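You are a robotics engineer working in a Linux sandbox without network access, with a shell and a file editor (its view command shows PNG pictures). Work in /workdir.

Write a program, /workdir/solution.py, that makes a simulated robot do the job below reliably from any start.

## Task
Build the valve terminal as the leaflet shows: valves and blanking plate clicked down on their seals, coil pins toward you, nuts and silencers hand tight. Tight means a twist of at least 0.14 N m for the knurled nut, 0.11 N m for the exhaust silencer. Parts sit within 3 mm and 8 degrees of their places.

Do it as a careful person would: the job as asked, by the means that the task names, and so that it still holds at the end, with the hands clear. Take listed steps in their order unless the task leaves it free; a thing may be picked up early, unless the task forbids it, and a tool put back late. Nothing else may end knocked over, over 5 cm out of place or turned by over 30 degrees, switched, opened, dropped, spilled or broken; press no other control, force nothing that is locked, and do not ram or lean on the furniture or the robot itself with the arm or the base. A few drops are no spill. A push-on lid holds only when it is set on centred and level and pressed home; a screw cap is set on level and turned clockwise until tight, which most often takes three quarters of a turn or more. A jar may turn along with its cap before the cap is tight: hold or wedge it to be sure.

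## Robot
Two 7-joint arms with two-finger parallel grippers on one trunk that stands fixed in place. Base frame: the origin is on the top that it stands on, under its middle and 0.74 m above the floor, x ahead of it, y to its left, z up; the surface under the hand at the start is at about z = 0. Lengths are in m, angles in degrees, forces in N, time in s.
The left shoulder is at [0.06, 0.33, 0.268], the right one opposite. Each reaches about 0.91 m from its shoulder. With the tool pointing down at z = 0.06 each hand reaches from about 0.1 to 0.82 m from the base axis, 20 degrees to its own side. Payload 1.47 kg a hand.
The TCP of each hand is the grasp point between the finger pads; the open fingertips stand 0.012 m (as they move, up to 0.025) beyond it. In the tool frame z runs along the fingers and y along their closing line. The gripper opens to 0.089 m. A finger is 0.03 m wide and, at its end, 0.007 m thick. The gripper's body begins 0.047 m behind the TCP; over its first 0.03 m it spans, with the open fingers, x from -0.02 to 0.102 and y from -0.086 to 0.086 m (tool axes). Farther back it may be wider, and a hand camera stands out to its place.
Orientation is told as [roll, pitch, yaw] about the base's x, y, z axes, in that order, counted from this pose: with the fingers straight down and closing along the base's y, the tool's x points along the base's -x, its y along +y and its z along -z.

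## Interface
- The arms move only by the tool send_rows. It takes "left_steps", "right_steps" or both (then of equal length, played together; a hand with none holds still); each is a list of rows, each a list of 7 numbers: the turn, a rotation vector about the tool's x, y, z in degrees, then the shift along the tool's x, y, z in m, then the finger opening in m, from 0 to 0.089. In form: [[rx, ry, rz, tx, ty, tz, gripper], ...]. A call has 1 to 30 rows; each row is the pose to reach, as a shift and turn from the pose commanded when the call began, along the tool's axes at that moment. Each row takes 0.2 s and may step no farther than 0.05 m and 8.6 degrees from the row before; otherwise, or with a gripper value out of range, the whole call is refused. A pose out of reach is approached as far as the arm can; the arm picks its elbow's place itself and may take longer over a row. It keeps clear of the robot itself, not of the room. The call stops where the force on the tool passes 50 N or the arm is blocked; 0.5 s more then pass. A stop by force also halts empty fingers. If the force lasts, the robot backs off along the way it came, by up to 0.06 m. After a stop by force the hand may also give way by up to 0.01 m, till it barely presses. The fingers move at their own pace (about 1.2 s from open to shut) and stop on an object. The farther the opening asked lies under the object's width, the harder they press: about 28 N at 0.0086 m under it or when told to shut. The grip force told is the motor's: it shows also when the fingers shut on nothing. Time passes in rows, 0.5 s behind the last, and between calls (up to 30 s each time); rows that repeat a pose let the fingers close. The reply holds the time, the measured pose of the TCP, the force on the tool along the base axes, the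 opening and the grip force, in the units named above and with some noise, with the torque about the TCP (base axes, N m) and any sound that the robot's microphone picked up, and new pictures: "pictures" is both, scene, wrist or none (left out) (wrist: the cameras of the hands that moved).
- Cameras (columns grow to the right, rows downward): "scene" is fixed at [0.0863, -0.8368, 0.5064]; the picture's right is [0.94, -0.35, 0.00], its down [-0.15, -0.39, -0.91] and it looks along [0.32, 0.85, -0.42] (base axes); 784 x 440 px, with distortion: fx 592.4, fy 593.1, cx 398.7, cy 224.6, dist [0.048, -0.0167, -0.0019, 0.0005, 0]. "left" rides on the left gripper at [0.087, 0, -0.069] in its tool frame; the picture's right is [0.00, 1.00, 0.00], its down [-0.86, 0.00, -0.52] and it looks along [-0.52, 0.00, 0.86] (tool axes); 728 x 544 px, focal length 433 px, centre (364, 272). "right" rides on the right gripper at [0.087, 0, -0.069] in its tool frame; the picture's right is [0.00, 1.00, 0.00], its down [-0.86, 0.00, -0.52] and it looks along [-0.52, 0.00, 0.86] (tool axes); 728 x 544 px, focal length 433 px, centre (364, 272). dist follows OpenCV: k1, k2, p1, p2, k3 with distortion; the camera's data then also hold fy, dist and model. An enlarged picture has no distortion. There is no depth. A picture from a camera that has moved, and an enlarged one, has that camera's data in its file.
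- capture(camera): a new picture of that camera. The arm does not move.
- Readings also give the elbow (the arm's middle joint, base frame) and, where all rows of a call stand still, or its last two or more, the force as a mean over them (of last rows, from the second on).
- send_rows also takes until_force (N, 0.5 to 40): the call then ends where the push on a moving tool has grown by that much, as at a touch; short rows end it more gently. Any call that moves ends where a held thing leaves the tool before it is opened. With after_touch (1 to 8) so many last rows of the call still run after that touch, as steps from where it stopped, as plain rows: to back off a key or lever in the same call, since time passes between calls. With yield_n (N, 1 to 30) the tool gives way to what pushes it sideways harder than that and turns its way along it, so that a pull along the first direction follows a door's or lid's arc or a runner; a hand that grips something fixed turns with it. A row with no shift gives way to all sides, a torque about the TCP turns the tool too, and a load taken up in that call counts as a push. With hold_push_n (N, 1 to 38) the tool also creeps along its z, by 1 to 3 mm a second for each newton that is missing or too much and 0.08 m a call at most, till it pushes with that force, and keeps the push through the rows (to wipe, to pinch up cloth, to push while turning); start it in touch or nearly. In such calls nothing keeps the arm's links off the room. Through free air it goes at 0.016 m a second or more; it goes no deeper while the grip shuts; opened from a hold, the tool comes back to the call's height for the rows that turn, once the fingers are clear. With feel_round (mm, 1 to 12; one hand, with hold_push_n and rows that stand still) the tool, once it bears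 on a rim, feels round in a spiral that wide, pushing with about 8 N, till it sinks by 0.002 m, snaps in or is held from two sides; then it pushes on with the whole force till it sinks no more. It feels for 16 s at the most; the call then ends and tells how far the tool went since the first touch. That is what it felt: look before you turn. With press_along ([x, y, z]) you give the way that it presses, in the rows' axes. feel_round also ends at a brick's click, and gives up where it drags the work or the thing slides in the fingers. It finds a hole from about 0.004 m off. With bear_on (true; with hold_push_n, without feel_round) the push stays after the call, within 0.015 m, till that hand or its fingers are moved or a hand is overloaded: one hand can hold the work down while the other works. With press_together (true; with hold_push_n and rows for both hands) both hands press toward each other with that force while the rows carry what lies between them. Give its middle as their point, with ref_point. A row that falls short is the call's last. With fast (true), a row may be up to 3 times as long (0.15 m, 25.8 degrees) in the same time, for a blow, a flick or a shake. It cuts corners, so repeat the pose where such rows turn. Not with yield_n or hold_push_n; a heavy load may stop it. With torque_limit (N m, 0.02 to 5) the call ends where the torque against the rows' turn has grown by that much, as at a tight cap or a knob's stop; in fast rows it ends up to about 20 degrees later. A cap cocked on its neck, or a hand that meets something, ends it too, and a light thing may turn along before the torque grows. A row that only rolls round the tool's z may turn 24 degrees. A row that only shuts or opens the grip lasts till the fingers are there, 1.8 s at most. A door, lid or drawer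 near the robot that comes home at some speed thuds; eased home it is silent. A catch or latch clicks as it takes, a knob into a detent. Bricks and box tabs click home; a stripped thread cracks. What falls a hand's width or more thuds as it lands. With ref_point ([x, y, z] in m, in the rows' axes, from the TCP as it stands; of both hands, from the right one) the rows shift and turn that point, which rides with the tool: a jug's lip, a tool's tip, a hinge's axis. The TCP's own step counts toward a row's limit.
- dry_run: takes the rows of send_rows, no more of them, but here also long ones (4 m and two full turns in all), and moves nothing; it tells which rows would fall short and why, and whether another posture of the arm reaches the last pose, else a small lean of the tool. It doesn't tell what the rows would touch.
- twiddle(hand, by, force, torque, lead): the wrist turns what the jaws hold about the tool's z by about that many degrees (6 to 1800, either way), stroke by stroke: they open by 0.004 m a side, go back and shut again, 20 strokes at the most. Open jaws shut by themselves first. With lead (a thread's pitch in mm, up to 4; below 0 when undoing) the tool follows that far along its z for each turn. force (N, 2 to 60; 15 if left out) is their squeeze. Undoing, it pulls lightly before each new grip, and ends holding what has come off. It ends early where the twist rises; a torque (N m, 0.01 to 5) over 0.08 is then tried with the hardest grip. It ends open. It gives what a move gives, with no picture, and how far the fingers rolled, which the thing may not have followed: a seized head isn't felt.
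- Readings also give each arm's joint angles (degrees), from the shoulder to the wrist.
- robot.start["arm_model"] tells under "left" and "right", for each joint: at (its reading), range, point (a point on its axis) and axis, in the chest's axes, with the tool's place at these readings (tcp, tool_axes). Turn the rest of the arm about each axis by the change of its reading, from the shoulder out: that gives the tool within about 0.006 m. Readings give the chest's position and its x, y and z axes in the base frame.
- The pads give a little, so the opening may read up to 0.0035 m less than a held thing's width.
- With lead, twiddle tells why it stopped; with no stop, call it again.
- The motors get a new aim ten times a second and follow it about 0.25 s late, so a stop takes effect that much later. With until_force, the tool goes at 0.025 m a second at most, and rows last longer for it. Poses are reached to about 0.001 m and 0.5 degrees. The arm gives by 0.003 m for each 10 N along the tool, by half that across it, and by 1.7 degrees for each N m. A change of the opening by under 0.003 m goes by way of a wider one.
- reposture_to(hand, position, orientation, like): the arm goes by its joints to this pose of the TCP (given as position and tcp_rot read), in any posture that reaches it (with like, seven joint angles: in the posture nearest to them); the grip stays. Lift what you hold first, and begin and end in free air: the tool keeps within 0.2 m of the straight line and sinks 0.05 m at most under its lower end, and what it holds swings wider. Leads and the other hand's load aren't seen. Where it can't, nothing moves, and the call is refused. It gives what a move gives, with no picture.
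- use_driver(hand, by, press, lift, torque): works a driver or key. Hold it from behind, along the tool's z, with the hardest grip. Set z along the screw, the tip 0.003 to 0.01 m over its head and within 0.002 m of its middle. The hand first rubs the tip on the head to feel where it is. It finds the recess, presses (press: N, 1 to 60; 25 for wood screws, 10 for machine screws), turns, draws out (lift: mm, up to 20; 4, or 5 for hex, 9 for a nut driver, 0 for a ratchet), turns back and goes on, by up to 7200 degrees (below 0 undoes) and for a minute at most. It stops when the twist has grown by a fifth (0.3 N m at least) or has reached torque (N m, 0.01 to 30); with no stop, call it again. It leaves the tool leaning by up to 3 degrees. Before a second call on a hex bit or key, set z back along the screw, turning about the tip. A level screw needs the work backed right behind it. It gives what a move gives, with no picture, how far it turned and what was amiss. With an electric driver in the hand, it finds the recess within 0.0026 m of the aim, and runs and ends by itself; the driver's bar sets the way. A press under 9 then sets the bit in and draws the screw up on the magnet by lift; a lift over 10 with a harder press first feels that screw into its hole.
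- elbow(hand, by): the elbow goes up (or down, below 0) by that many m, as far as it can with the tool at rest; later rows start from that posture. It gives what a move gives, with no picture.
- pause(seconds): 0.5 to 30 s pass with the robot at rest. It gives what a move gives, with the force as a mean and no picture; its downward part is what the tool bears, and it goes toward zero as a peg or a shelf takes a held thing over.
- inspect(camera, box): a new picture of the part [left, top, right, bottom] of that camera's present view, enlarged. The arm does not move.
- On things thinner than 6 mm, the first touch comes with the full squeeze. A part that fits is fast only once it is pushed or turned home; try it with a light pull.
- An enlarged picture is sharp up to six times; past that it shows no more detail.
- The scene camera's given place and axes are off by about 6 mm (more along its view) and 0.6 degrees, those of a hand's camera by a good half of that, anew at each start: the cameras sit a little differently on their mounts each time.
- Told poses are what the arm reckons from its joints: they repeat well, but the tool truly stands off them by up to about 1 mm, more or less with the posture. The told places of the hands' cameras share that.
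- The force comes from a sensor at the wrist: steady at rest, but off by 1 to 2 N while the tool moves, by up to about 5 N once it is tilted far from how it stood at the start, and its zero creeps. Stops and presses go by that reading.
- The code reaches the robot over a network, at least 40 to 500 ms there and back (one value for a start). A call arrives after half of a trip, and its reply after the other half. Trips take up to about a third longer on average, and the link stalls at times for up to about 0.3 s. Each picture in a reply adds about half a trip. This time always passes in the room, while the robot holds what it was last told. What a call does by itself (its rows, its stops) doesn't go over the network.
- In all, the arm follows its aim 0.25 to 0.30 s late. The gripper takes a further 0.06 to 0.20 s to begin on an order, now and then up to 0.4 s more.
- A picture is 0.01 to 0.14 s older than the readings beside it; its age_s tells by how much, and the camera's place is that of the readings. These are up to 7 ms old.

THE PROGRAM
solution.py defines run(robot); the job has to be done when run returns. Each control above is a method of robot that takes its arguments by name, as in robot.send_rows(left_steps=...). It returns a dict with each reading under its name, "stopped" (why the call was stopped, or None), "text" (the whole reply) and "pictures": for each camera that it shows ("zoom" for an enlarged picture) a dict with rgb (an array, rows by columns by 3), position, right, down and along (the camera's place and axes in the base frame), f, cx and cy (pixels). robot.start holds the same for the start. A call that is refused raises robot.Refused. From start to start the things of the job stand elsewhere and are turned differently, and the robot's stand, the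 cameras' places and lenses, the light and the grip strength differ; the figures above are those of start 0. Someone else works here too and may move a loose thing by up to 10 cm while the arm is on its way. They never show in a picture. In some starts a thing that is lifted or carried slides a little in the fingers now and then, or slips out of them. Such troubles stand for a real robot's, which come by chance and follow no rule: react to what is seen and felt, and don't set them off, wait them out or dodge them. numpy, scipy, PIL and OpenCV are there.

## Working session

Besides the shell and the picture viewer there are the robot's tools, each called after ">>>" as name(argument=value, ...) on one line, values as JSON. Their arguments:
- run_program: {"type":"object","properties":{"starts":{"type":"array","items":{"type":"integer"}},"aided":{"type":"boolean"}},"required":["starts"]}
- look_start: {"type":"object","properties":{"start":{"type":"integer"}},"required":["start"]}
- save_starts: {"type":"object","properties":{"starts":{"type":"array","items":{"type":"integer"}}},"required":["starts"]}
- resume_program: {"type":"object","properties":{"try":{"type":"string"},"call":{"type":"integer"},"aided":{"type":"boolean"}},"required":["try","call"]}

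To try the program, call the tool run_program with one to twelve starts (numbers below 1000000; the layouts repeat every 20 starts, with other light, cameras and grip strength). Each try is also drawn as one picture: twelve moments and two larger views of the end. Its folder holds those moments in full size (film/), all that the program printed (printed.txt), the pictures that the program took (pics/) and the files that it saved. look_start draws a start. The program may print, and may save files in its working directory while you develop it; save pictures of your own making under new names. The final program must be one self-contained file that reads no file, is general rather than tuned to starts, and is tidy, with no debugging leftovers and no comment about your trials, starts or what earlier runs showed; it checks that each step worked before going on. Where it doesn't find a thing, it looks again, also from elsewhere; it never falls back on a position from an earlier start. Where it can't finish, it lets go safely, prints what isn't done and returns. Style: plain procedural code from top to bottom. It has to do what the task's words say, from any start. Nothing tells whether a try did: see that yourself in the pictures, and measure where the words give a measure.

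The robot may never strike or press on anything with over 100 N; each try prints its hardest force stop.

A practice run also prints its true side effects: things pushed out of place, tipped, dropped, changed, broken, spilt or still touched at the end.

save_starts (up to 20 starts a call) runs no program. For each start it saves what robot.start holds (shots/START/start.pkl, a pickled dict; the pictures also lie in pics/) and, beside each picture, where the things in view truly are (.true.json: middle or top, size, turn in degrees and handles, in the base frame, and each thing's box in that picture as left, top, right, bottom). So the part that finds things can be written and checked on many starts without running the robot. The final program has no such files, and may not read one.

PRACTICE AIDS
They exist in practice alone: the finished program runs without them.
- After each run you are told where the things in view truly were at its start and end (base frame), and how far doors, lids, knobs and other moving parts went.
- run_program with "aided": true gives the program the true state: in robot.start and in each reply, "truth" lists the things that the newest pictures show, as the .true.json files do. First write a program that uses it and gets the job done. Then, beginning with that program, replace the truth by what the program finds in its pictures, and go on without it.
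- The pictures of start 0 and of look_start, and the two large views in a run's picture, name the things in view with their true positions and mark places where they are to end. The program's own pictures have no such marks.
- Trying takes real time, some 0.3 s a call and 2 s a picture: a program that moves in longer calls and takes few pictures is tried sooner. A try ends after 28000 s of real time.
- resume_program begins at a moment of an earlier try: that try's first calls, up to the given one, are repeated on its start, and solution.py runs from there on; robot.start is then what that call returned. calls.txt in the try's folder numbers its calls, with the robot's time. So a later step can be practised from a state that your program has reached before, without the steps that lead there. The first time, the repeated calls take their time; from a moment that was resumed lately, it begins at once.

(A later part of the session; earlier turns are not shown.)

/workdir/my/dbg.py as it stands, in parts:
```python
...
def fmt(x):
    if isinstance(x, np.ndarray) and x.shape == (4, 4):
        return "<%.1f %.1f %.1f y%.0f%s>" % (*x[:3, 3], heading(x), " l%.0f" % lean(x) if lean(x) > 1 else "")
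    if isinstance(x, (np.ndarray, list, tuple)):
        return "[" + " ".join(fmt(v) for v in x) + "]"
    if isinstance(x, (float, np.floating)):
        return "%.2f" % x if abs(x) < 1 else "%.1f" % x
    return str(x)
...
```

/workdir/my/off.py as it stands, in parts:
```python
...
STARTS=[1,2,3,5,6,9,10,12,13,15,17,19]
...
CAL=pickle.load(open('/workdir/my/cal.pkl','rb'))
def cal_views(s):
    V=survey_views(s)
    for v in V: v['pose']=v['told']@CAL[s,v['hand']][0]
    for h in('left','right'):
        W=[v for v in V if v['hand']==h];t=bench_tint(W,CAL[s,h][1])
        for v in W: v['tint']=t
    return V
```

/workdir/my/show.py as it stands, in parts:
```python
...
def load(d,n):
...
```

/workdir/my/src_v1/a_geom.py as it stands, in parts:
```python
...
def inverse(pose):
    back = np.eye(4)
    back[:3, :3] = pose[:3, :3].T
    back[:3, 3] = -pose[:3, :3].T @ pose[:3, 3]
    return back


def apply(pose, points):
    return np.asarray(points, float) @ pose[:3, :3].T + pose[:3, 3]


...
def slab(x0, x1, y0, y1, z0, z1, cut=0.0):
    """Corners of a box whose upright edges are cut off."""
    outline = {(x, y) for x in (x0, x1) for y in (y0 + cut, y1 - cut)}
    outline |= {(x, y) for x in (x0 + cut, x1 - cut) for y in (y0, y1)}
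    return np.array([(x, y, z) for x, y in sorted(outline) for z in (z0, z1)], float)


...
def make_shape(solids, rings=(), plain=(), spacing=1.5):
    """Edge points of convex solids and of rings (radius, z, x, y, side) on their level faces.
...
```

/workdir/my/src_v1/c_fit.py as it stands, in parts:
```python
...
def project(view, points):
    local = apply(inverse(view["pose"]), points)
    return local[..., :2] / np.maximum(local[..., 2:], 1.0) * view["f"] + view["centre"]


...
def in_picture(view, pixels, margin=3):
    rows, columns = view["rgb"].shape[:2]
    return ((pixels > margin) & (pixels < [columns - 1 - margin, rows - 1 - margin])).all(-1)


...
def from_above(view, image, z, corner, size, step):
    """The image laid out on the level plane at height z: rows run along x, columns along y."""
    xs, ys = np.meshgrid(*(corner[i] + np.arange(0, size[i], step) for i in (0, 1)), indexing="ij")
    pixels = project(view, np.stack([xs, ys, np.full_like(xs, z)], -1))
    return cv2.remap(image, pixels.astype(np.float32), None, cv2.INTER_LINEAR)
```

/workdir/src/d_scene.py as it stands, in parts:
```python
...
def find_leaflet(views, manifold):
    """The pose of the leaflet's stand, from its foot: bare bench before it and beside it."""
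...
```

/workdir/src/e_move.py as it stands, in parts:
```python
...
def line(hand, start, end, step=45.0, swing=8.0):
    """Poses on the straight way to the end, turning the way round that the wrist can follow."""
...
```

View /workdir/start0/pics/000_scene.png

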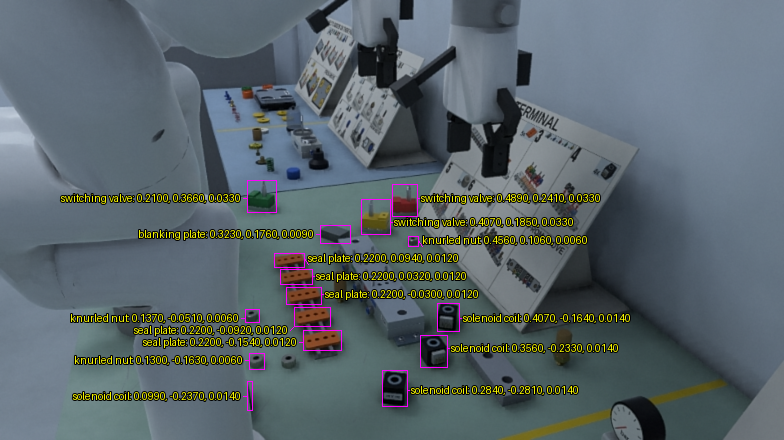

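```bash
cd /workdir; cat my/show.py my/crop.py my/sum.py my/n.sh my/t2.py; ls runs; ls runs/012_start0 | head -30; du -sh runs; df -h . | tail -1
```

```text
#!/usr/bin/env python3
# show.py run_dir call [call...]  -> my/t.png with overlays
exec(open('/workdir/my/off.py').read())
def load(d,n):
    v=pickle.load(open(f'{d}/v{n:03d}.pkl','rb'))
    N=sorted(int(os.path.basename(f)[1:-4]) for f in glob.glob(f'{d}/v*.pkl'))
    F=sorted(glob.glob(f'{d}/pics/*.png'),key=lambda f:int(os.path.basename(f).split('_')[0]))
    i=len(F)+N.index(n)-len(N)
    for j in sorted(range(len(F)),key=lambda j:abs(j-i)):
        if np.abs(np.array(json.load(open(F[j][:-4]+'.json'))['position'])*1000-v['told'][:3,3]).max()<.06: break
    v['rgb']=cv2.imread(F[j])[:,:,::-1].copy();v['file']=F[j]
    v['open']=np.ones(v['rgb'].shape[:2],bool);v['fingers']=finger_shape(v['width']),v['tool'];v['open']=~outline_mask(v,[v['fingers']],3)
    c=v['cell'];c['fixed']=[(SHAPES[k],p) for k,p in c['fixed']];c['clutter']=c['clutter'].astype(float)
    return v
if __name__=='__main__':
    ims=[];d=None;plainly=False
    for a in sys.argv[1:]:
        if a=='p': plainly=True;continue
        if not a.isdigit(): d=a if '/' in a else 'runs/'+a;continue
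        v=load(d,int(a));im=(255*(v['rgb'][:,:,::-1]/255)**.75).astype(np.uint8).copy()
        for p in [] if plainly else v['cell']['parts']:
            draw(im,v,SHAPES[p['kind']],p['pose'],(0,255,0) if p['mounted'] else (0,0,255))
        cv2.putText(im,d[5:]+' '+a,(4,16),0,.55,(0,255,255));ims.append(im)
    cols=min(len(ims),3 if len(ims)!=4 else 2);ims+=[ims[0]*0]*(-len(ims)%cols)
    im=np.vstack([np.hstack(ims[i:i+cols]) for i in range(0,len(ims),cols)])
    cv2.imwrite('/workdir/my/t.png',cv2.resize(im,None,fx=.7,fy=.7,interpolation=cv2.INTER_AREA) if cols==3 else im)
#!/usr/bin/env python3
# crop.py run call [call...] : crops of the three views before an "examined" note, with the flat (red) and askew (green) fits
__name__='x'
exec(open('/workdir/my/show.py').read())
import re
rows=[]
for a in sys.argv[1:]:
    if not a.isdigit(): d='runs/'+a;continue
    n=int(a);L=[l for l in open(d+'/notes.txt') if 'examined' in l];l=min(L,key=lambda l:abs(int(l.split()[0][1:])-n));n=int(l.split()[0][1:])
    c=np.array([float(x) for x in re.search(r'\[(.*?)\]',l).group(1).split()])
    N=[m for m in sorted(int(os.path.basename(f)[1:-4]) for f in glob.glob(f'{d}/v*.pkl'))];nx=load(d,min([m for m in N if m>n],default=n))
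    row=[]
    for m in [m for m in N if m<=n][-3:]:
        v=load(d,m);im=(255*(v['rgb'][:,:,::-1]/255)**.7).astype(np.uint8).copy()
        for p in nx['cell']['parts']:
            if not p['mounted']: draw(im,v,SHAPES[p['kind']],p['pose'])
        u=project(v,c);r=int(55*pixels_per_mm(v,c))
        row.append(cv2.resize(cv2.getRectSubPix(im,(2*r,2*r),tuple(map(float,u))),(220,220),interpolation=cv2.INTER_AREA))
    cv2.putText(row[0],d[9:]+' %d'%n,(2,12),0,.45,(0,255,255));rows.append(np.hstack(row))
rows+=[rows[0]*0]*(len(rows)%2)
cv2.imwrite('/workdir/my/t.png',np.vstack([np.hstack(rows[i:i+2]) for i in range(0,len(rows),2)]))
#!/usr/bin/env python3
# one line per step: condensed events
import sys,re
for d in sys.argv[1:]:
    d=d if '/' in d else 'runs/'+d
    print(d);out=None
    def flush():
        if out and (len(out)>2 or '-a' in sys.argv):
            o=[]
            for e in out:
                if o and o[-1][0]==e:o[-1][1]+=1
                else:o.append([e,1])
            print(' '.join(e+('*%d'%n if n>1 else '') for e,n in o)[:420])
    for l in open(d+'/notes.txt'):
        w=l.split();n=w[0]
        if '=====' in l: flush();out=['  %s %s:%s t%s |'%(n,w[2],w[3],w[6][:-2])];continue
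        if out is None: continue
        if w[1]=='plan': out.append({'direct':'D','put':'P','rough':'R'}[w[3]])
        elif w[1]=='DROP': out.append('DROP'+n)
        elif 'left the tool' in l: out.append('SLIP'+n)
        elif w[1]=='examined': out.append('ex'+re.search(r'\] (\S+)',l).group(1)[1:])
        elif w[1]=='askew': out[-1]+='/'+w[2][1:]
        elif w[1]=='lost': out.append('lost-'+w[2][:3])
        elif w[1]=='no': out.append('nohold')
        elif w[1]=='set': out.append('aside')
        elif w[1]=='dry': out.append('dry')
        elif w[1] in('FAILED','REFUSED'): out.append(w[1]+n)
        elif 'force' in l and 'passed' in l or 'blocked' in l: out.append('FORCE'+n)
    flush()
n () 
{ 
    awk -v a=$2 -v b=$3 '{k=substr($1,2)+0} k>=a&&k<=b' runs/$1/notes.txt | grep -v -E "again|rejected" | cut -c1-${4:-190}
}
exec(open('/workdir/my/off.py').read())
for s in map(int,sys.argv[1:]):
    V=cal_views(s);M=CAL[s,'left'][1];T=truth_of(s);t0=time.time()
    cell={"parts": [], "fixed": [(SHAPES["robot"], np.eye(4))],"clutter": np.zeros((0, 3)),'mount':{},'backdrop':{},'tint':{},'aim':{h:rest_pose(h) for h in SIDE}}
    look_from=lambda c,h,p:[v for v in V if v['hand']==h][:len(p)]
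    find_manifold=lambda v:M
    note=lambda *a:print(*map(fmt,a)) if a[0]=='rejected' and a[3]>.2 or a[0]=='found' and a[3]<.4 else 0
    survey(cell)
    print(s,len(cell['parts']),['MISS '+k for k,Q in T if not any(p['kind']==k and apart(p['pose'],Q)<8 for p in cell['parts'])],'t %.0f'%(time.time()-t0))
    o=[];t0=time.time()
    for kind,col,seat in steps():
        seat=cell['manifold']@seat
        if not loose_parts(cell,kind,col): continue
        part=min(loose_parts(cell,kind,col),key=lambda p:apart(p['pose'],seat))
        P=list(itertools.islice(plans(cell,part,seat,False),1))
        o.append('%s:%s'%(kind[:3],'NONE' if not P else '%s%.0f%s'%(P[0][0]['hand'][0],P[0][0]['cost'],'ROUGH' if P[0][0]['rough'] else ('s' if P[0][1][0]['short']>9 else '') if P[0][1][0]['direct'] else '*t%.0f'%lean(P[0][0]['grasp']@DOWN))))
        part['pose']=seat;part['mounted']=True
    print('  ',*o,'t %.0f'%(time.time()-t0))
002_start0
003_start0
004_start0
005_start0
006_start0
007_start1
007_start10
007_start12
007_start13
007_start15
007_start17
007_start19
007_start2
007_start3
007_start5
007_start6
007_start9
008_start1
008_start10
008_start3
009_start1
009_start10
009_start3
009_start5
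010_start3
011_start3
012_start0
012_start4
012_start7
012_start8
calls.txt
cp09.pkl
cp10.pkl
cp11.pkl
cp12.pkl
cp13.pkl
cp14.pkl
cp15.pkl
film
film.png
notes.txt
pics
printed.txt
solution.py
trace.txt
v004.pkl
v006.pkl
v008.pkl
v010.pkl
v012.pkl
v014.pkl
v016.pkl
v019.pkl
v021.pkl
v023.pkl
v025.pkl
v027.pkl
v029.pkl
v032.pkl
v035.pkl
1.5G	runs
/dev/vda        252G  2.9G   79G   4% /
```

```bash
cd /workdir; python3 my/sum.py 012_start0 012_start4 012_start7 012_start8 | cut -c1-260
```

```text
runs/012_start0
  #29 9:seal t55 | D DROP#38 ex.00/.75 D
  #71 10:seal t153 | D DROP#80 ex.74/.76 D
  #121 11:seal t254 | D DROP#129 nohold ex.75/.75 D
  #162 12:blank t335 | D DROP#171 ex.01/.10 ex.00/.02 ex.00/.00 ex.01/.15 ex.29/.38 P dry*9 D
  #277 13:valve t633 | D ex.55 P DROP#310 nohold ex.54/.54 P D*2 SLIP#355 ex.52 P R aside ex.58 D
  #428 14:valve t976 | dry*6 P DROP#446 D
  #473 15:coil t1052 | D DROP#484 ex.04/.06 ex.00/.00 ex.00/.01 D aside ex.71 D aside ex.71/.71 D aside ex.74 D aside ex.74 D SLIP#780 aside ex.74 R aside ex.74 D aside ex.75 D aside ex.67 D R aside ex.72 D aside ex.71 D aside ex.73 D SLIP#1114 aside ex.72 R a
runs/012_start4
  #29 9:seal t53 | D DROP#37 nohold ex.75/.76 D
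  #72 10:seal t157 | D DROP#81 ex.56/.74 R nohold ex.00/.74 R nohold ex.00/.73 D
  #158 11:seal t339 | D DROP#167 ex.21/.74 D
  #206 12:blank t421 | D DROP#215 ex.00/.01 ex.00/.00*2 ex.07/.08 ex.00/.04 ex.00/.02 ex.05/.07 ex.05/.06 FORCE#317 ex.00/.00 ex.10/.16 ex.00/.35 D*2 nohold ex.05/.26 ex.00/.24 ex.00/.02 ex.09/.08 ex.00/.00 ex.04/.17 ex.00/.02 ex.11/.11 ex.00/.18 ex.00/.42 R l
  #903 13:valve t2960 | D DROP#914 ex.57/.56 P*5 R aside ex.54 P D
  #1011 14:valve t3195 | D DROP#1019 nohold ex.56 D aside ex.55 D aside ex.54 D aside ex.55 D aside ex.41/.45 P R aside ex.56 D aside ex.55 D aside ex.55 D aside ex.58 R aside ex.57 D aside ex.54 D aside ex.55 D aside ex.55 R aside ex.57 D aside ex.56 D aside 
runs/012_start7
  #46 10:seal t97 | D DROP#57 ex.53/.75 D
  #96 11:seal t187 | D DROP#107 ex.60/.75 D
  #146 12:blank t277 | dry*55 P DROP#211 ex.36/.38 D
  #246 13:valve t407 | D DROP#255 nohold ex.57 D
  #289 14:valve t491 | D DROP#299
  #318 15:coil t550 | D DROP#327 nohold ex.68/.69 D
  #360 16:coil t655 | D DROP#369 ex.61/.39 R lost-sil aside ex.65 P D
  #448 17:nut t849 | D DROP#457 ex.53 D
  #501 18:silencer t1080 | R nohold ex.46/.48 R nohold ex.48/.49 R nohold ex.48/.49 R nohold ex.48/.49 R aside ex.45/.49 D DROP#617 ex.49/.49 R aside ex.53 P D
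  #701 19:silencer t1537 | P*6 R aside ex.48 P*3 R aside ex.46 P*3 R aside ex.47 P*5 FAILED#836
runs/012_start8
  #29 9:seal t54 | D DROP#37 nohold ex.75/.75 D
  #70 10:seal t149 | D DROP#79 ex.76/.77 D
  #112 11:seal t232 | D DROP#121 ex.54/.74 R aside ex.76 D
  #202 13:valve t403 | P DROP#210 nohold ex.54/.35 P D
  #260 14:valve t525 | D DROP#268 nohold ex.57 D
  #306 15:coil t599 | D DROP#314 nohold ex.68 D
  #355 16:coil t693 | D DROP#364 ex.62 D
  #397 17:nut t767 | D DROP#406 ex.37/.37 P lost-nut D
  #458 18:silencer t1005 | D DROP#467 ex.16/.52 R*19 FAILED#540
  #540 19:silencer t1099 | R*20 FAILED#600
```

```bash
cd /workdir; grep -h "TRUE" runs/012_*/notes.txt | grep -E "examined|sits" | grep -v "tNone" | cut -c1-170 | head -50; . my/n.sh; n 012_start8 397 458 200 | grep -v "stops so far" | head -50
```

```text
#54 examined seal [340.0 43.1 28.0] 0.00 None TRUE [340, 42, 32] y0.0 t0
#71 sits 0.99 1.0 [0.33 -0.02 -0.34] [1.3 -0.15 -0.40] TRUE [340, 42, 32] y0.0 t0
#96 examined seal [220.9 -29.1 12.0] 0.74 <221.6 -28.9 10.3 y-1> TRUE [221, -29, 12] y-1.0 t0
#121 sits 0.98 1.0 [0.35 -0.61 -0.22] [1.0 0.26 -0.62] TRUE [340, 6, 32] y0.0 t0
#145 examined seal [219.9 -90.3 12.0] 0.75 <220.4 -90.6 10.3 y0> TRUE [221, -91, 12] y0.0 t0
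#162 sits 0.99 1.0 [-0.04 -0.08 -0.28] [0.63 -0.14 -0.13] TRUE [340, -30, 32] y0.0 t0
#226 examined blank [247.4 23.3 20.0] 0.29 <245.6 21.2 10.3 y23> TRUE [243, 20, 16] y23.0 t15
#277 sits 0.96 1.0 [-0.15 0.29 -0.31] [-0.44 0.10 -0.73] TRUE [340, -30, 44] y-1.0 t0
#302 examined valve [433.1 171.2 28.0] 0.55 <432.8 193.1 15.0 y170 l90> TRUE [427, 159, 15] y-24.0 t90
#326 examined valve [431.4 154.0 20.0] 0.54 <434.5 176.9 15.0 y160 l90> TRUE [423, 144, 15] y-5.0 t90
#370 examined valve [432.8 180.1 20.0] 0.52 <414.6 195.0 15.0 y63 l90> TRUE [445, 179, 15] y230.0 t90
#410 examined valve [446.1 346.5 12.0] 0.58 <440.0 346.5 0.0 y3> TRUE [441, 346, 33] y3.0 t0
#428 sits 0.92 1.0 [-0.26 0.49 -0.73] [-0.33 0.20 -1.1] TRUE [340, 42, 68] y-1.0 t0
#473 sits 0.92 1.0 [-0.08 -0.53 -0.29] [-0.60 0.09 0.09] TRUE [340, 6, 68] y0.0 t0
#570 examined coil [444.4 -155.6 20.0] 0.71 <442.5 -155.6 0.0 y25> TRUE [440, -157, 14] y26.0 t0
#623 examined coil [454.0 -151.6 20.0] 0.71 <451.9 -151.9 0.0 y26> TRUE [450, -153, 14] y25.0 t0
#681 examined coil [433.4 348.6 20.0] 0.74 <433.3 348.5 0.0 y-178> TRUE [437, 348, 14] y182.0 t0
#741 examined coil [425.1 355.1 20.0] 0.74 <425.1 355.0 0.0 y-176> TRUE [429, 354, 14] y183.0 t0
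#795 examined coil [430.3 348.0 20.0] 0.74 <430.2 347.8 0.0 y174> TRUE [434, 347, 14] y174.0 t0
#819 examined coil [441.7 346.1 20.0] 0.74 <441.7 346.4 0.0 y-177> TRUE [445, 345, 14] y182.0 t0
#875 examined coil [430.9 350.2 20.0] 0.75 <429.0 350.2 0.0 y180> TRUE [432, 349, 14] y180.0 t0
#931 examined coil [443.7 436.7 20.0] 0.67 <443.2 449.4 13.9 y-178 l90> TRUE [447, 436, 14] y113.0 t90
#959 examined coil [316.0 -278.2 20.0] 0.72 <314.1 -278.3 0.0 y-168> TRUE [317, -278, 14] y191.0 t0
#1016 examined coil [314.3 -276.7 20.0] 0.71 <314.2 -276.8 0.0 y-168> TRUE [317, -277, 14] y192.0 t0
#1073 examined coil [316.3 -278.2 20.0] 0.73 <316.1 -278.3 0.0 y-167> TRUE [320, -278, 14] y193.0 t0
#1129 examined coil [320.9 -273.8 20.0] 0.72 <319.0 -273.9 0.0 y-163> TRUE [322, -274, 14] y196.0 t0
#1153 examined coil [314.9 -277.7 20.0] 0.72 <314.9 -277.6 0.0 y-168> TRUE [318, -278, 14] y191.0 t0
#1204 examined coil [319.4 -280.7 20.0] 0.72 <319.4 -280.9 0.0 y-167> TRUE [323, -281, 14] y193.0 t0
#1261 examined coil [320.6 -281.5 20.0] 0.72 <320.7 -281.5 0.0 y-167> TRUE [324, -282, 14] y193.0 t0
#1325 examined coil [311.1 -280.2 20.0] 0.72 <309.1 -280.3 0.0 y-170> TRUE [312, -281, 14] y191.0 t0
#1349 examined coil [310.5 -210.9 20.0] 0.61 <320.1 -219.7 13.9 y-133 l90> TRUE [313, -209, 14] y-63.0 t90
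#1373 examined coil [483.2 -82.2 20.0] 0.52 <481.1 -94.8 13.9 y-3 l90> TRUE [479, -82, 14] y-79.0 t90
#53 examined seal [276.3 73.1 12.0] 0.75 <275.2 72.9 10.3 y1> TRUE [275, 72, 12] y1.0 t0
#72 sits 0.98 1.0 [0.01 -0.35 -0.32] [0.37 -0.00 0.09] TRUE [390, 92, 32] y0.0 t0
#97 examined seal [390.0 56.6 36.0] 0.56 <394.1 51.9 -0.0 y0> TRUE [390, 56, 32] y0.0 t0
#118 examined seal [390.0 56.6 36.0] 0.00 <382.2 49.1 10.3 y-0> TRUE [390, 56, 32] y0.0 t0
#139 examined seal [390.0 56.6 36.0] 0.00 <382.2 49.1 10.3 y-0> TRUE [390, 56, 32] y0.0 t0
#158 sits 0.99 1.0 [-0.22 -0.14 -0.19] [0.44 -0.18 -0.54] TRUE [390, 56, 32] y0.0 t0
#183 examined seal [390.0 20.6 36.0] 0.21 <384.4 29.5 -0.0 y-0> TRUE [390, 20, 32] y0.0 t0
#206 sits 0.99 1.0 [-0.16 -0.31 -0.25] [0.39 0.05 -0.21] TRUE [390, 20, 32] y0.0 t0
#930 examined valve [415.4 324.0 28.0] 0.57 <413.4 300.8 15.0 y-17 l90> TRUE [424, 333, 15] y167.0 t90
#969 examined valve [458.2 283.8 28.0] 0.54 <460.5 261.6 15.0 y-5 l90> TRUE [464, 295, 15] y175.0 t90
#1011 sits 0.87 1.0 [0.21 -0.14 -0.67] [-0.01 -0.29 0.38] TRUE [390, 92, 68] y0.0 t0
#1035 examined valve [368.1 363.1 20.0] 0.56 <367.9 361.3 -0.0 y74> TRUE [368, 362, 33] y74.0 t0
#1071 examined valve [457.4 431.9 12.0] 0.55 <459.3 423.9 0.0 y103> TRUE [460, 424, 33] y103.0 t0
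#1107 examined valve [461.5 429.0 12.0] 0.54 <461.4 423.0 0.0 y103> TRUE [462, 423, 33] y103.0 t0
#1143 examined valve [460.3 429.8 12.0] 0.55 <460.2 423.8 0.0 y103> TRUE [461, 424, 33] y103.0 t0
#1182 examined valve [400.4 388.1 28.0] 0.41 <417.0 403.2 15.0 y123 l90> TRUE [390, 385, 15] y-48.0 t90
#1222 examined valve [457.8 417.8 12.0] 0.56 <463.7 419.9 0.0 y-168> TRUE [464, 420, 33] y192.0 t0
#1263 examined valve [464.3 426.5 12.0] 0.55 <464.3 420.5 0.0 y103> TRUE [465, 421, 33] y103.0 t0
#397 marks 0.79 [-0.36 -0.39 -0.09]
#397 sits 0.93 1.0 [0.53 -0.71 -0.15] [-0.55 0.49 -0.78] TRUE [397, 55, 78] y-1.0 t0
#397 ===== 17 nut grey t 767.3 real 1010
#398 plan right direct 0.11 w 18.6 <351.1 193.7 0.0 y-0> <351.1 193.7 26.7 y-20> <399.9 91.7 118.0 y-24> <399.9 91.7 91.3 y-4> 0
#400 close look True True [-1.8 -0.87 0.00] 0.00 truth[-0.27 0.15 0.00]
#403 held 0.98 1.0 change [-0.60 0.07 -0.01] [-0.00 -0.05 -0.00] [0.64]
#406    > heard: thud
#406 DROP [travel aim] <399.4 91.9 149.3 y-24>
#416 found nut grey 0.36 <355.1 202.9 9.3 y-114 l90> True
#422 examined nut [352.7 197.3 12.0] 0.37 <351.4 192.8 9.3 y66 l90> TRUE [353, 198, 9] y67.0 t90
#422 askew 0.37 <352.1 194.2 7.3 y66 l77>
#424 plan left put down 29.7 w 18.6 <351.4 192.8 9.3 y66 l90> <358.0 207.5 30.0 y-114 l30> <462.6 386.5 28.9 y-111 l30> <466.1 395.8 4.6 y69 l30> 0
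#426 lost nut grey 0.25 <531.9 -382.7 0.0 y-0>
#426 found nut grey 0.35 <250.3 121.4 9.3 y27 l90> True
#426 close look True True [6.4 11.9 0.00] 179.4 truth[-4.9 -6.7 -12.3]
#427 plan left direct 0.02 w 18.6 <465.6 -3.3 0.0 y-0> <465.6 -3.3 26.7 y-120> <399.9 91.7 118.0 y-110> <399.9 91.7 91.3 y10> 0
#429 close look True True [0.07 -3.3 0.00] 0.00 truth[-1.7 0.64 0.00]
#432 held 0.97 1.0 change [0.10 -0.45 -0.01] [-0.00 -0.05 -0.00] [0.67]
#436 held 0.96 1.0 change [0.05 0.01 -0.01] [-0.00 -0.04 -0.00] [0.56 0.51 0.48 0.46 0.43 0.38]
#436 marks 0.85 [1.4 0.47 -0.25]
#436 off [-0.16 0.30 31.6] [0.19 -0.12 0.16]
#438 held 0.95 1.0 change [-0.06 -0.04 -0.01] [-0.00 -0.04 -0.00] [0.57 0.52 0.50 0.47 0.45 0.39]
#438 marks 0.87 [1.1 0.55 -0.20]
#438 off [-0.64 0.19 15.0] [0.16 -0.09 0.17]
#440 held 0.98 1.0 change [-0.01 0.02 -0.01] [-0.00 -0.04 -0.00] [0.59 0.53 0.51 0.47 0.45 0.40]
#440 off [0.68 -0.35 15.2] [0.10 -0.09 0.17]
#442 held 0.94 1.0 change [0.02 -0.02 -0.01] [-0.00 -0.04 -0.00] [0.57 0.52 0.49 0.47 0.45 0.39]
#442 off [-0.50 0.29 14.9] [0.06 -0.11 0.15]
#444 held 0.97 1.0 change [0.00 0.01 -0.01] [-0.00 -0.04 0.00] [0.59 0.54 0.51 0.48 0.45 0.39]
#444 off [0.60 -0.14 15.0] [0.01 -0.07 0.17]
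#445 lowered [-0.40 -0.64 7.2] [0.10 0.60 -1.3]
#447 first 5.7 [-1.0 0.30 2.8]
#450 twiddle [fingers rolled: 720.0 strokes: 5] None <400.2 91.7 121.4 y4>
#452 twiddle [fingers rolled: 720.0 strokes: 5] None <401.3 92.0 121.5 y4>
#454 twiddle [fingers rolled: 520.0 strokes: 5 stopped: the twist at the wrist rose to the torque asked for] the twist at the wrist rose to the torque asked for <400.2 91.5 118.9 y79>
#458 marks 0.66 [1.9 -0.61 -0.01]
#458 sits 0.64 1.0 [-0.49 -0.04 0.14] [1.2 -0.21 0.00] TRUE [399, 92, 97] y244.0 t0
#458 ===== 18 silencer brown t 1005.1 real 1354
```

```bash
cd /workdir; cat my/off.py; ls runs/009_start3/*.pkl runs/010_start3/cp* runs/011_start3/cp* 2>/dev/null | grep cp; ls shots | head -30; python3 - <<'E'
import json,glob
d=json.load(open(glob.glob('/workdir/shots/0/pics/*scene*.true.json')[0]))
T=d['things'] if isinstance(d,dict) else d
print([k for k in d] if isinstance(d,dict) else '')
for t in T[:20]: print({k:v for k,v in t.items() if k!='box'})
E
```

```text
import glob,json,pickle,time,sys,os
for f in sorted(glob.glob('/workdir/src/[a-z]_*.py')): exec(compile(open(f).read(),f,'exec'))
exec(open('/workdir/my/dbg.py').read())
note=lambda *a:print(*map(fmt,a))
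np.set_printoptions(precision=2,suppress=True,linewidth=170)
FM=np.ones((544,728),np.uint8)
for s in(0,1):
    P=np.array([(0,500),(40,490),(135,340),(190,340),(215,430),(170,544),(0,544)]);P[:,0]=728-P[:,0] if s else P[:,0];cv2.fillPoly(FM,[P],0)
def loadv(f):
    p=json.load(open(f[:-4]+'.json'));T=np.eye(4);T[:3,:3]=Rotation.from_matrix(np.array([p['right'],p['down'],p['along']]).T).as_matrix();T[:3,3]=np.array(p['position'])*1000
    return dict(rgb=cv2.imread(f)[:,:,::-1].copy(),pose=T,told=T,f=p['f'],centre=np.array([p['cx'],p['cy']])-.5,open=FM>0,name=f,hand='left' if 'left' in f else 'right')
def draw(im,v,shape,pose,col=(0,0,255),others=()):
    for u in project(v,apply(pose,visible_edges(v,shape,pose,others)[0])): im[int(round(u[1])),int(round(u[0]))]=col
STARTS=[1,2,3,5,6,9,10,12,13,15,17,19]
def survey_views(s): return [loadv(f) for f in sorted(glob.glob(f'/workdir/runs/007_start{s}/pics/*.png'))[3:]]
KIND={'seal plate':'seal','switching valve':'valve','blanking plate':'blank','solenoid coil':'coil','knurled nut':'nut','exhaust silencer':'silencer'}
def truth_pose(t):
    k=KIND[t['name']];c=np.array(t['centre'])*1000
    z={'seal':10.3}.get(k,0)
    P=shift(c[0],c[1],z)@turn(z=t.get('yaw',0)+90)
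    return P@shift(3) if k=='coil' else P
def truth_of(s):
    L=pickle.load(open(f'/workdir/runs/007_start{s}/log.pkl','rb'));out=[]
    for tr in L[1]+[json.load(open(f)) for f in glob.glob(f'/workdir/shots/{s}/**/*.true.json',recursive=True)]:
        for t in (tr['things'] if isinstance(tr,dict) else tr):
            if t['name'] in KIND:
                P=truth_pose(t)
                if not any(k==KIND[t['name']] and apart(P,Q)<3 for k,Q in out): out.append((KIND[t['name']],P))
    return out
CAL=pickle.load(open('/workdir/my/cal.pkl','rb'))
def cal_views(s):
    V=survey_views(s)
    for v in V: v['pose']=v['told']@CAL[s,v['hand']][0]
    for h in('left','right'):
        W=[v for v in V if v['hand']==h];t=bench_tint(W,CAL[s,h][1])
        for v in W: v['tint']=t
    return V
runs/009_start3/cp00.pkl
runs/009_start3/cp01.pkl
runs/009_start3/cp02.pkl
runs/009_start3/cp03.pkl
runs/009_start3/cp04.pkl
runs/009_start3/cp05.pkl
runs/009_start3/cp06.pkl
runs/009_start3/cp07.pkl
runs/009_start3/cp08.pkl
runs/009_start3/cp09.pkl
runs/009_start3/cp10.pkl
runs/009_start3/cp11.pkl
runs/009_start3/cp12.pkl
runs/009_start3/cp13.pkl
runs/009_start3/cp14.pkl
runs/009_start3/cp15.pkl
runs/009_start3/cp16.pkl
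runs/009_start3/cp17.pkl
runs/009_start3/cp18.pkl
runs/010_start3/cp14.pkl
runs/010_start3/cp15.pkl
runs/010_start3/cp16.pkl
runs/010_start3/cp17.pkl
runs/010_start3/cp18.pkl
runs/010_start3/cp19.pkl
runs/011_start3/cp10.pkl
0
1
10
11
12
13
14
15
16
17
18
19
2
3
4
5
6
7
8
9
['time_s', 'things']
{'name': 'seal plate', 'centre': [0.22, 0.094, 0.012], 'size': [0.03, 0.048, 0.004], 'yaw': -90.0, 'tilt': 0, 'foot_top_z': [0.01, 0.015]}
{'name': 'solenoid coil', 'centre': [0.407, -0.164, 0.014], 'size': [0.028, 0.036, 0.027], 'yaw': -32.0, 'tilt': 0, 'foot_top_z': [0.0, 0.027]}
{'name': 'seal plate', 'centre': [0.22, 0.032, 0.012], 'size': [0.03, 0.048, 0.004], 'yaw': -90.0, 'tilt': 0, 'foot_top_z': [0.01, 0.015]}
{'name': 'solenoid coil', 'centre': [0.284, -0.281, 0.014], 'size': [0.028, 0.036, 0.027], 'yaw': 153.0, 'tilt': 0, 'foot_top_z': [0.0, 0.027]}
{'name': 'seal plate', 'centre': [0.22, -0.03, 0.012], 'size': [0.03, 0.048, 0.004], 'yaw': -90.0, 'tilt': 0, 'foot_top_z': [0.01, 0.015]}
{'name': 'seal plate', 'centre': [0.22, -0.092, 0.012], 'size': [0.03, 0.048, 0.004], 'yaw': -90.0, 'tilt': 0, 'foot_top_z': [0.01, 0.015]}
{'name': 'solenoid coil', 'centre': [0.099, -0.237, 0.014], 'size': [0.028, 0.036, 0.027], 'yaw': 2.0, 'tilt': 0, 'foot_top_z': [0.0, 0.027]}
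{'name': 'seal plate', 'centre': [0.22, -0.154, 0.012], 'size': [0.03, 0.048, 0.004], 'yaw': -90.0, 'tilt': 0, 'foot_top_z': [0.01, 0.015]}
{'name': 'solenoid coil', 'centre': [0.356, -0.233, 0.014], 'size': [0.028, 0.036, 0.027], 'yaw': 1.0, 'tilt': 0, 'foot_top_z': [0.0, 0.027]}
{'name': 'switching valve', 'centre': [0.407, 0.185, 0.033], 'size': [0.03, 0.05, 0.066], 'yaw': 59.0, 'tilt': 0, 'foot_top_z': [0.0, 0.066]}
{'name': 'knurled nut', 'centre': [0.137, -0.051, 0.006], 'size': [0.019, 0.018, 0.011], 'yaw': -52.0, 'tilt': 0, 'foot_top_z': [0.0, 0.011]}
{'name': 'switching valve', 'centre': [0.21, 0.366, 0.033], 'size': [0.03, 0.05, 0.066], 'yaw': -127.0, 'tilt': 0, 'foot_top_z': [0.0, 0.066]}
{'name': 'knurled nut', 'centre': [0.13, -0.163, 0.006], 'size': [0.019, 0.018, 0.011], 'yaw': -179.0, 'tilt': 0, 'foot_top_z': [0.0, 0.011]}
{'name': 'blanking plate', 'centre': [0.323, 0.176, 0.009], 'size': [0.03, 0.05, 0.018], 'yaw': 35.0, 'tilt': 0, 'foot_top_z': [0.0, 0.018]}
{'name': 'switching valve', 'centre': [0.489, 0.241, 0.033], 'size': [0.03, 0.05, 0.066], 'yaw': -108.0, 'tilt': 0, 'foot_top_z': [0.0, 0.066]}
{'name': 'knurled nut', 'centre': [0.456, 0.106, 0.006], 'size': [0.019, 0.018, 0.011], 'yaw': 89.0, 'tilt': 0, 'foot_top_z': [0.0, 0.011]}
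```

```bash
cd /workdir; for s in 0 4 7 8; do echo == $s; grep -E "^#(29|46|28|30) .*(nut|blank|silencer|coil)" runs/012_start$s/notes.txt | cut -c1-100 | grep -E "nut|blank|rejected"; done; grep -h nut runs/012_start8/notes.txt | grep -E "found|lost|again" | cut -c1-100 | tail -22; python3 - <<'E'
import json,glob
for f in glob.glob('/workdir/shots/8/pics/*.true.json'):
  for t in json.load(open(f))['things']:
    if 'nut' in t['name']: print(t['centre'],t['tilt'])
E
python3 my/show.py 012_start8 8 10 12 426
```

```text
== 0
#29 rejected coil black 0.05 <423.0 -263.9 0.0 y161> True
#29 found blank grey 0.44 <321.9 177.3 0.0 y124> True
#29 rejected blank grey 0.21 <425.1 -253.7 0.0 y1> True
#29 found nut grey 0.69 <136.3 -50.5 0.0 y-0> True
#29 found nut grey 0.56 <455.5 106.8 0.0 y-0> True
#29 found nut grey 0.53 <169.8 -176.6 0.0 y-0> True
#29 found nut grey 0.51 <129.4 -162.0 -0.0 y-0> True
#29 rejected nut grey 0.17 <492.0 -458.3 0.0 y-0> True
== 4
#29 rejected coil black 0.22 <491.1 -405.9 0.0 y-172> True
#29 found blank grey 0.53 <486.8 65.7 0.0 y19> True
#29 rejected blank grey 0.14 <466.1 -278.1 0.0 y-0> True
#29 found nut grey 0.58 <328.3 135.5 0.0 y-0> True
#29 found nut grey 0.58 <462.9 -126.7 0.0 y-0> True
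#29 found nut grey 0.54 <292.8 219.5 0.0 y-0> True
#29 found nut grey 0.54 <447.2 194.2 0.0 y-0> True
#29 rejected nut grey 0.15 <482.0 -408.7 0.0 y-0> True
== 7
#29 rejected coil black 0.04 <502.7 -448.6 0.0 y102> True
#29 found blank grey 0.45 <132.1 219.5 -0.0 y-1> True
#29 rejected blank grey 0.23 <51.1 452.9 0.0 y180> True
#29 found nut grey 0.68 <268.5 177.6 0.0 y-0> True
#29 found nut grey 0.54 <477.9 117.6 0.0 y-0> True
#29 found nut grey 0.53 <478.0 -171.8 0.0 y-0> True
#29 found nut grey 0.52 <186.1 -215.5 0.0 y-0> True
#29 rejected nut grey 0.15 <480.4 -456.0 0.0 y-0> True
== 8
#29 rejected coil black 0.11 <534.8 -401.6 0.0 y-74> True
#29 found blank grey 0.43 <340.5 271.3 0.0 y3> True
#29 rejected blank grey 0.19 <465.7 -204.1 0.0 y2> True
#29 found nut grey 0.59 <278.1 248.5 0.0 y-0> True
#29 found nut grey 0.56 <351.3 191.8 0.0 y-0> True
#29 found nut grey 0.53 <529.7 -383.6 0.0 y-0> True
#29 found nut grey 0.46 <465.9 -7.3 0.0 y-0> True
#29 rejected nut grey 0.15 <480.3 -405.4 0.0 y-0> True
#537    again nut grey 0.56 <277.1 247.7 0.0 y-0>
#540    again nut grey 0.56 <277.1 247.7 0.0 y-0>
#543    again nut grey 0.56 <277.1 247.8 0.0 y-0>
#546    again nut grey 0.56 <277.1 247.7 0.0 y-0>
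#549    again nut grey 0.56 <277.1 247.7 0.0 y-0>
#552    again nut grey 0.56 <277.1 247.8 0.0 y-0>
#555    again nut grey 0.56 <277.1 247.8 0.0 y-0>
#558    again nut grey 0.55 <277.1 247.8 0.0 y-0>
#561    again nut grey 0.56 <277.0 247.6 0.0 y-0>
#564    again nut grey 0.55 <277.0 247.6 0.0 y-0>
#567    again nut grey 0.55 <277.1 247.7 0.0 y-0>
#570    again nut grey 0.56 <277.1 247.7 0.0 y-0>
#573    again nut grey 0.55 <277.1 247.7 0.0 y-0>
#576    again nut grey 0.55 <277.1 247.7 0.0 y-0>
#579    again nut grey 0.56 <277.0 247.6 0.0 y-0>
#582    again nut grey 0.56 <277.1 247.7 0.0 y-0>
#585    again nut grey 0.56 <277.0 247.6 0.0 y-0>
#588    again nut grey 0.56 <277.1 247.7 0.0 y-0>
#591    again nut grey 0.55 <277.1 247.8 0.0 y-0>
#594    again nut grey 0.56 <277.1 247.7 0.0 y-0>
#597    again nut grey 0.56 <277.1 247.7 0.0 y-0>
#600    again nut grey 0.55 <277.1 247.7 0.0 y-0>
[0.276, 0.25, 0.006] 0
[0.349, 0.193, 0.006] 0
[0.464, -0.006, 0.006] 0
[0.276, 0.25, 0.006] 0
[0.349, 0.193, 0.006] 0
[0.464, -0.006, 0.006] 0
[0.276, 0.25, 0.006] 0
[0.349, 0.193, 0.006] 0
[0.464, -0.006, 0.006] 0Traceback (most recent call last):
  File "/workdir/my/show.py", line 20, in <module>
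    v=load(d,int(a));im=(255*(v['rgb'][:,:,::-1]/255)**.75).astype(np.uint8).copy()
  File "/workdir/my/show.py", line 5, in load
    v=pickle.load(open(f'{d}/v{n:03d}.pkl','rb'))
                  ~~~~^^^^^^^^^^^^^^^^^^^^^^^^^^
FileNotFoundError: [Errno 2] No such file or directory: 'runs/012_start8/v008.pkl'
```

View /workdir/my/t.png

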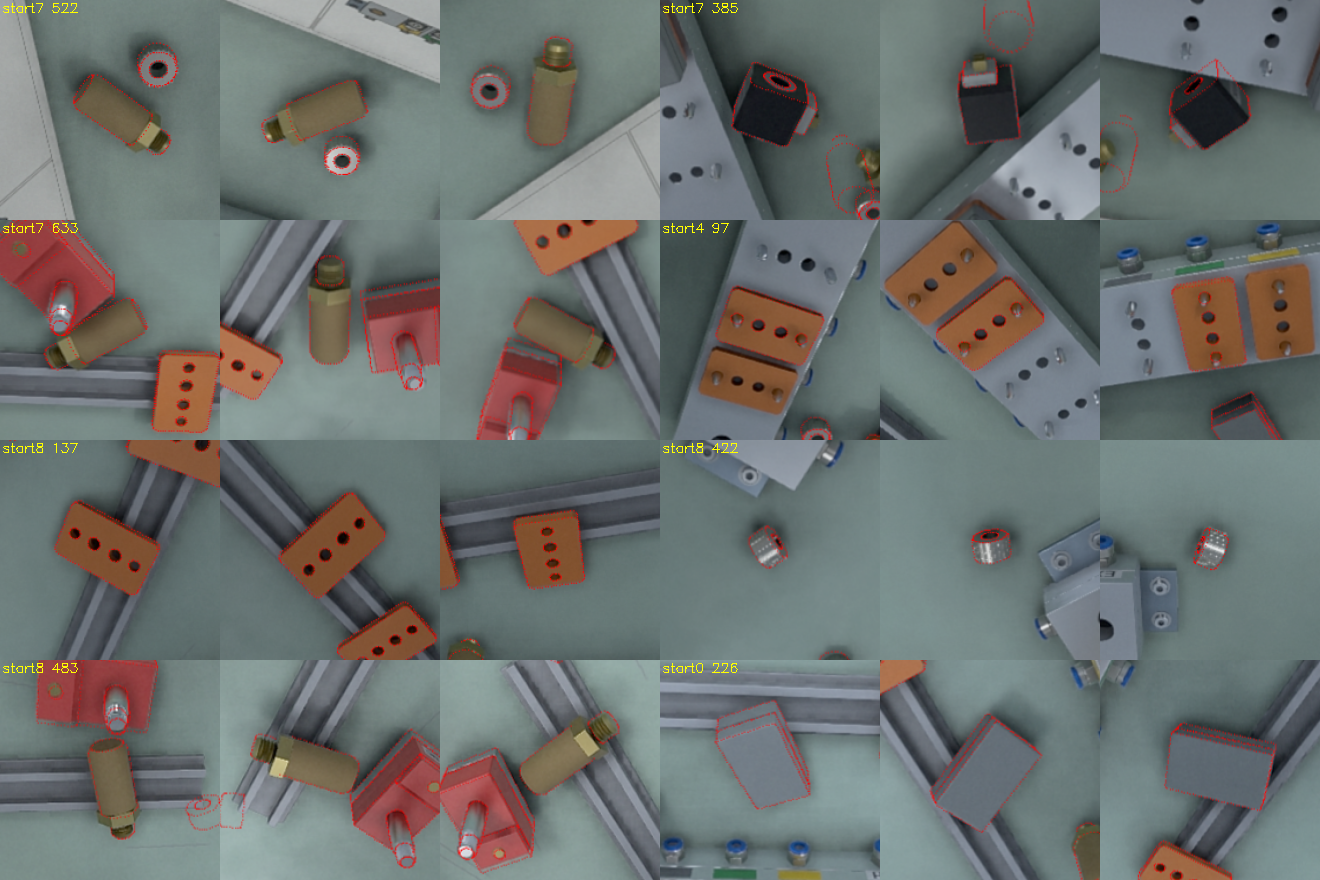

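```bash
cd /workdir; cat > my/t7.py <<'E'
exec(open('/workdir/my/off.py').read())
for s in STARTS:
    V=cal_views(s);M=CAL[s,'left'][1];L=find_leaflet(V,M)
    print(s,fmt(M),fmt(L),fmt(inverse(M)@L) if L is not None else '')
for f in glob.glob('runs/012*/cp10.pkl'):
    c=pickle.load(open(f,'rb'))[0];F=dict(c['fixed']);print(f,fmt(F['manifold']),fmt(F['leaflet']),fmt(inverse(F['manifold'])@F['leaflet']),fmt(F['rack']))
ims=[]
for s in STARTS[:12]:
    V=cal_views(s);M=CAL[s,'left'][1];L=find_leaflet(V,M)
    area=np.array([-50,M[1,3]-650]),(900,1400)
    A=np.array([from_above(v,np.dstack([v['rgb'],v['open']*255]).astype(np.uint8),0,*area,3) for v in V]).astype(float)
    A[...,:3][A[...,3]<250]=np.nan
    im=np.nan_to_num(np.nanmedian(A[...,:3],0)).astype(np.uint8)[...,::-1].copy()
    for x in (0,200):
        a,b=(apply(L,[(x,-600,0),(x,600,0)])[:,:2]-area[0])/3
        cv2.line(im,(int(a[1]),int(a[0])),(int(b[1]),int(b[0])),(0,0,255))
    ims.append(im[::-1,::-1])
cv2.imwrite('my/t.png',np.vstack([np.hstack(ims[i:i+3]) for i in range(0,12,3)]))
E
python3 my/t7.py 2>&1 | grep -v -i warn
```

```text
  im=np.nan_to_num(np.nanmedian(A[...,:3],0)).astype(np.uint8)[...,::-1].copy()
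1 <340.1 70.6 0.0 y0> <500.1 106.6 0.0 y-0> <160.0 35.9 0.0 y-0>
2 <390.4 69.1 0.0 y-0> <550.4 53.1 0.0 y2> <160.0 -15.9 0.0 y2>
3 <391.6 18.2 0.0 y-0> <551.6 36.2 0.0 y-2> <160.0 18.2 0.0 y-1>
5 <339.9 69.2 0.0 y0> <497.9 -24.8 0.0 y2> <158.0 -94.1 0.0 y1>
6 <389.3 -80.6 0.0 y-0> <545.3 -106.6 0.0 y2> <156.0 -25.7 0.0 y2>
9 <388.4 122.8 0.0 y0> <546.4 116.8 0.0 y-0> <158.0 -6.5 0.0 y-0>
10 <390.2 70.9 0.0 y-0> <528.2 66.9 0.0 y6> <138.0 -3.8 0.0 y6>
12 <390.1 218.9 0.0 y-0> <530.1 252.9 0.0 y4> <140.0 34.1 0.0 y5>
13 <390.2 -80.9 0.0 y-0> <540.2 -112.9 0.0 y-0> <150.0 -31.9 0.0 y0>
15 <340.2 -79.0 0.0 y0> <460.2 -127.0 0.0 y-2> <120.0 -48.1 0.0 y-2>
17 <389.6 219.8 0.0 y0> <547.6 199.8 0.0 y-2> <157.9 -20.5 0.0 y-2>
19 <389.3 -80.1 0.0 y0> <507.3 -50.1 0.0 y-3> <118.0 30.0 0.0 y-3>
runs/012_start7/cp10.pkl <390.9 -29.6 0.0 y0> <536.9 -31.6 0.0 y-2> <146.0 -2.0 0.0 y-2> <270.9 -29.7 0.0 y-0>
runs/012_start4/cp10.pkl <389.8 20.6 0.0 y0> <539.8 40.6 0.0 y-0> <150.0 19.8 0.0 y-0> <275.6 10.6 0.0 y1>
runs/012_start0/cp10.pkl <339.8 -28.9 0.0 y-0> <497.8 -10.9 0.0 y-0> <158.0 18.0 0.0 y0> <219.5 -29.0 0.0 y0>
runs/012_start8/cp10.pkl <391.0 19.7 0.0 y0> <551.0 73.7 0.0 y2> <160.0 53.9 0.0 y1> <253.6 -27.0 0.0 y5>
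```

View /workdir/my/t.png

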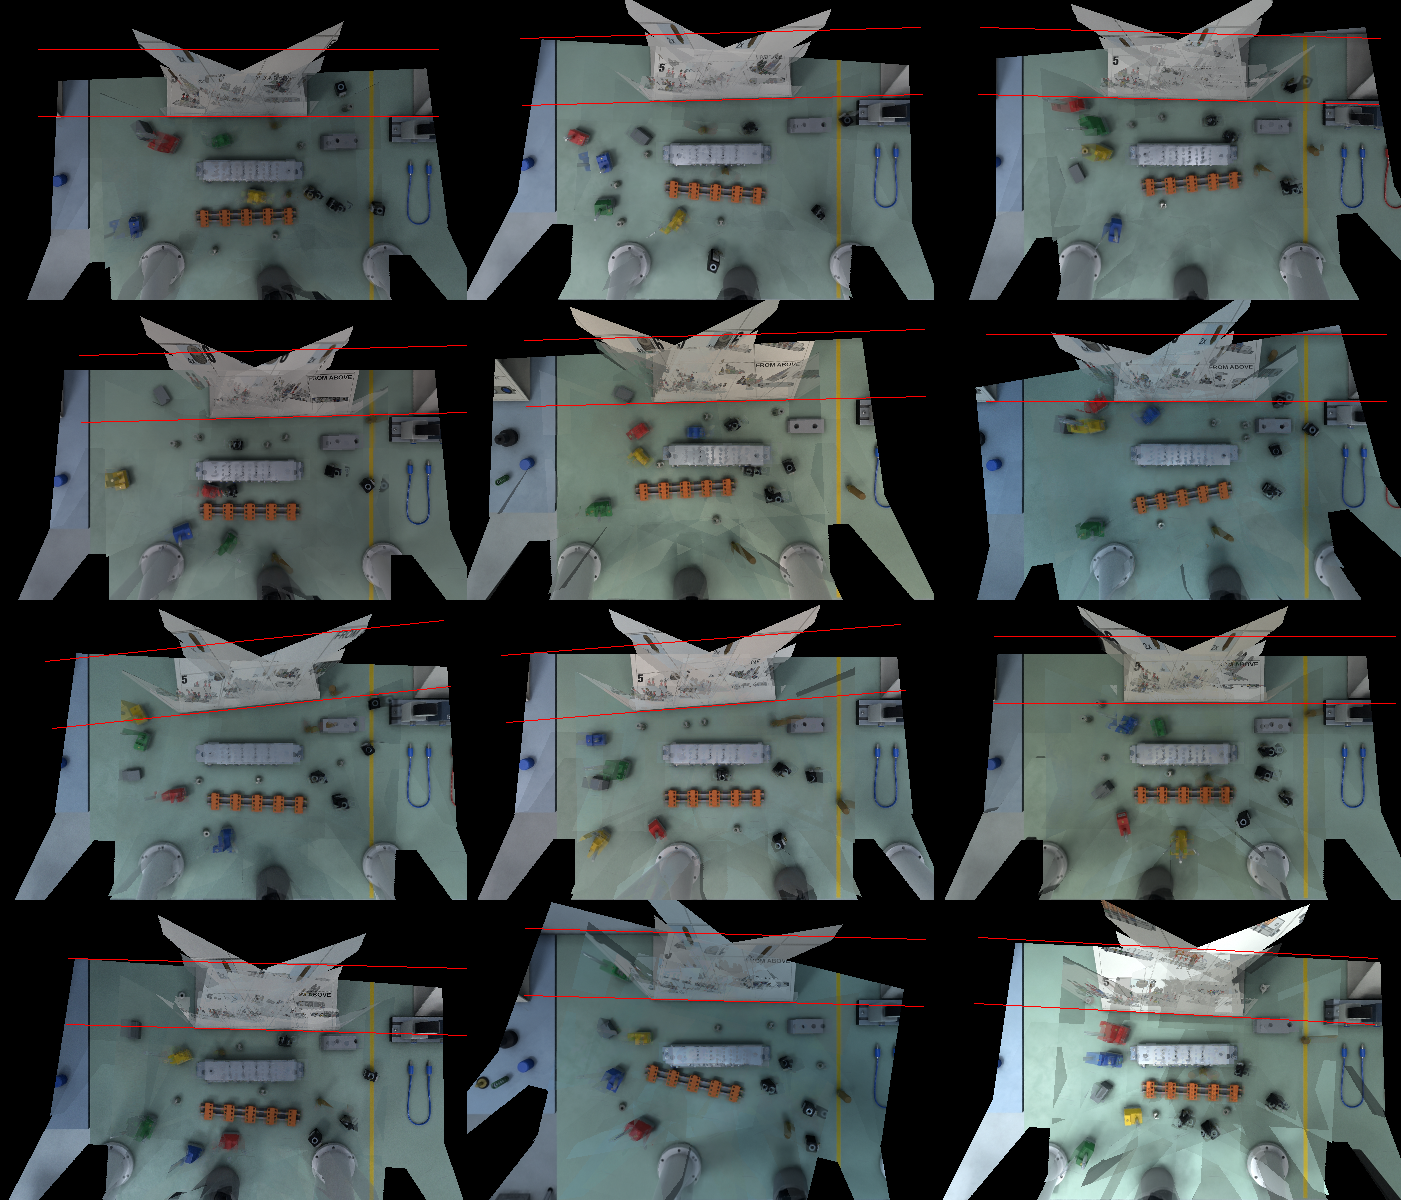

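```bash
cd /workdir; cat > my/t7.py <<'E'
exec(open('/workdir/my/off.py').read())
ims=[]
S=make_shape([slab(355,385,-700,700,0,450),slab(62,145,-580,-430,0,150)],spacing=3)
for s in (3,13):
    V=cal_views(s);M=CAL[s,'left'][1]
    for v in [v for v in V if v['hand']=='right'][:2]:
        im=(255*(v['rgb'][:,:,::-1]/255)**.75).astype(np.uint8).copy()
        P=apply(M,S['edges'][:,:3]);U=project(v,P)
        for u in U[in_picture(v,U)]: im[int(u[1]),int(u[0])]=(0,0,255)
        ims.append(im)
cv2.imwrite('my/t.png',np.vstack([np.hstack(ims[i:i+2]) for i in range(0,4,2)]))
E
python3 my/t7.py; ls runs/012_start8/film | head -20
```

```text
00_0s.png
01_39s.png
02_78s.png
03_124s.png
04_178s.png
05_260s.png
06_344s.png
07_472s.png
08_653s.png
09_852s.png
10_1001s.png
11_1155s.png
```

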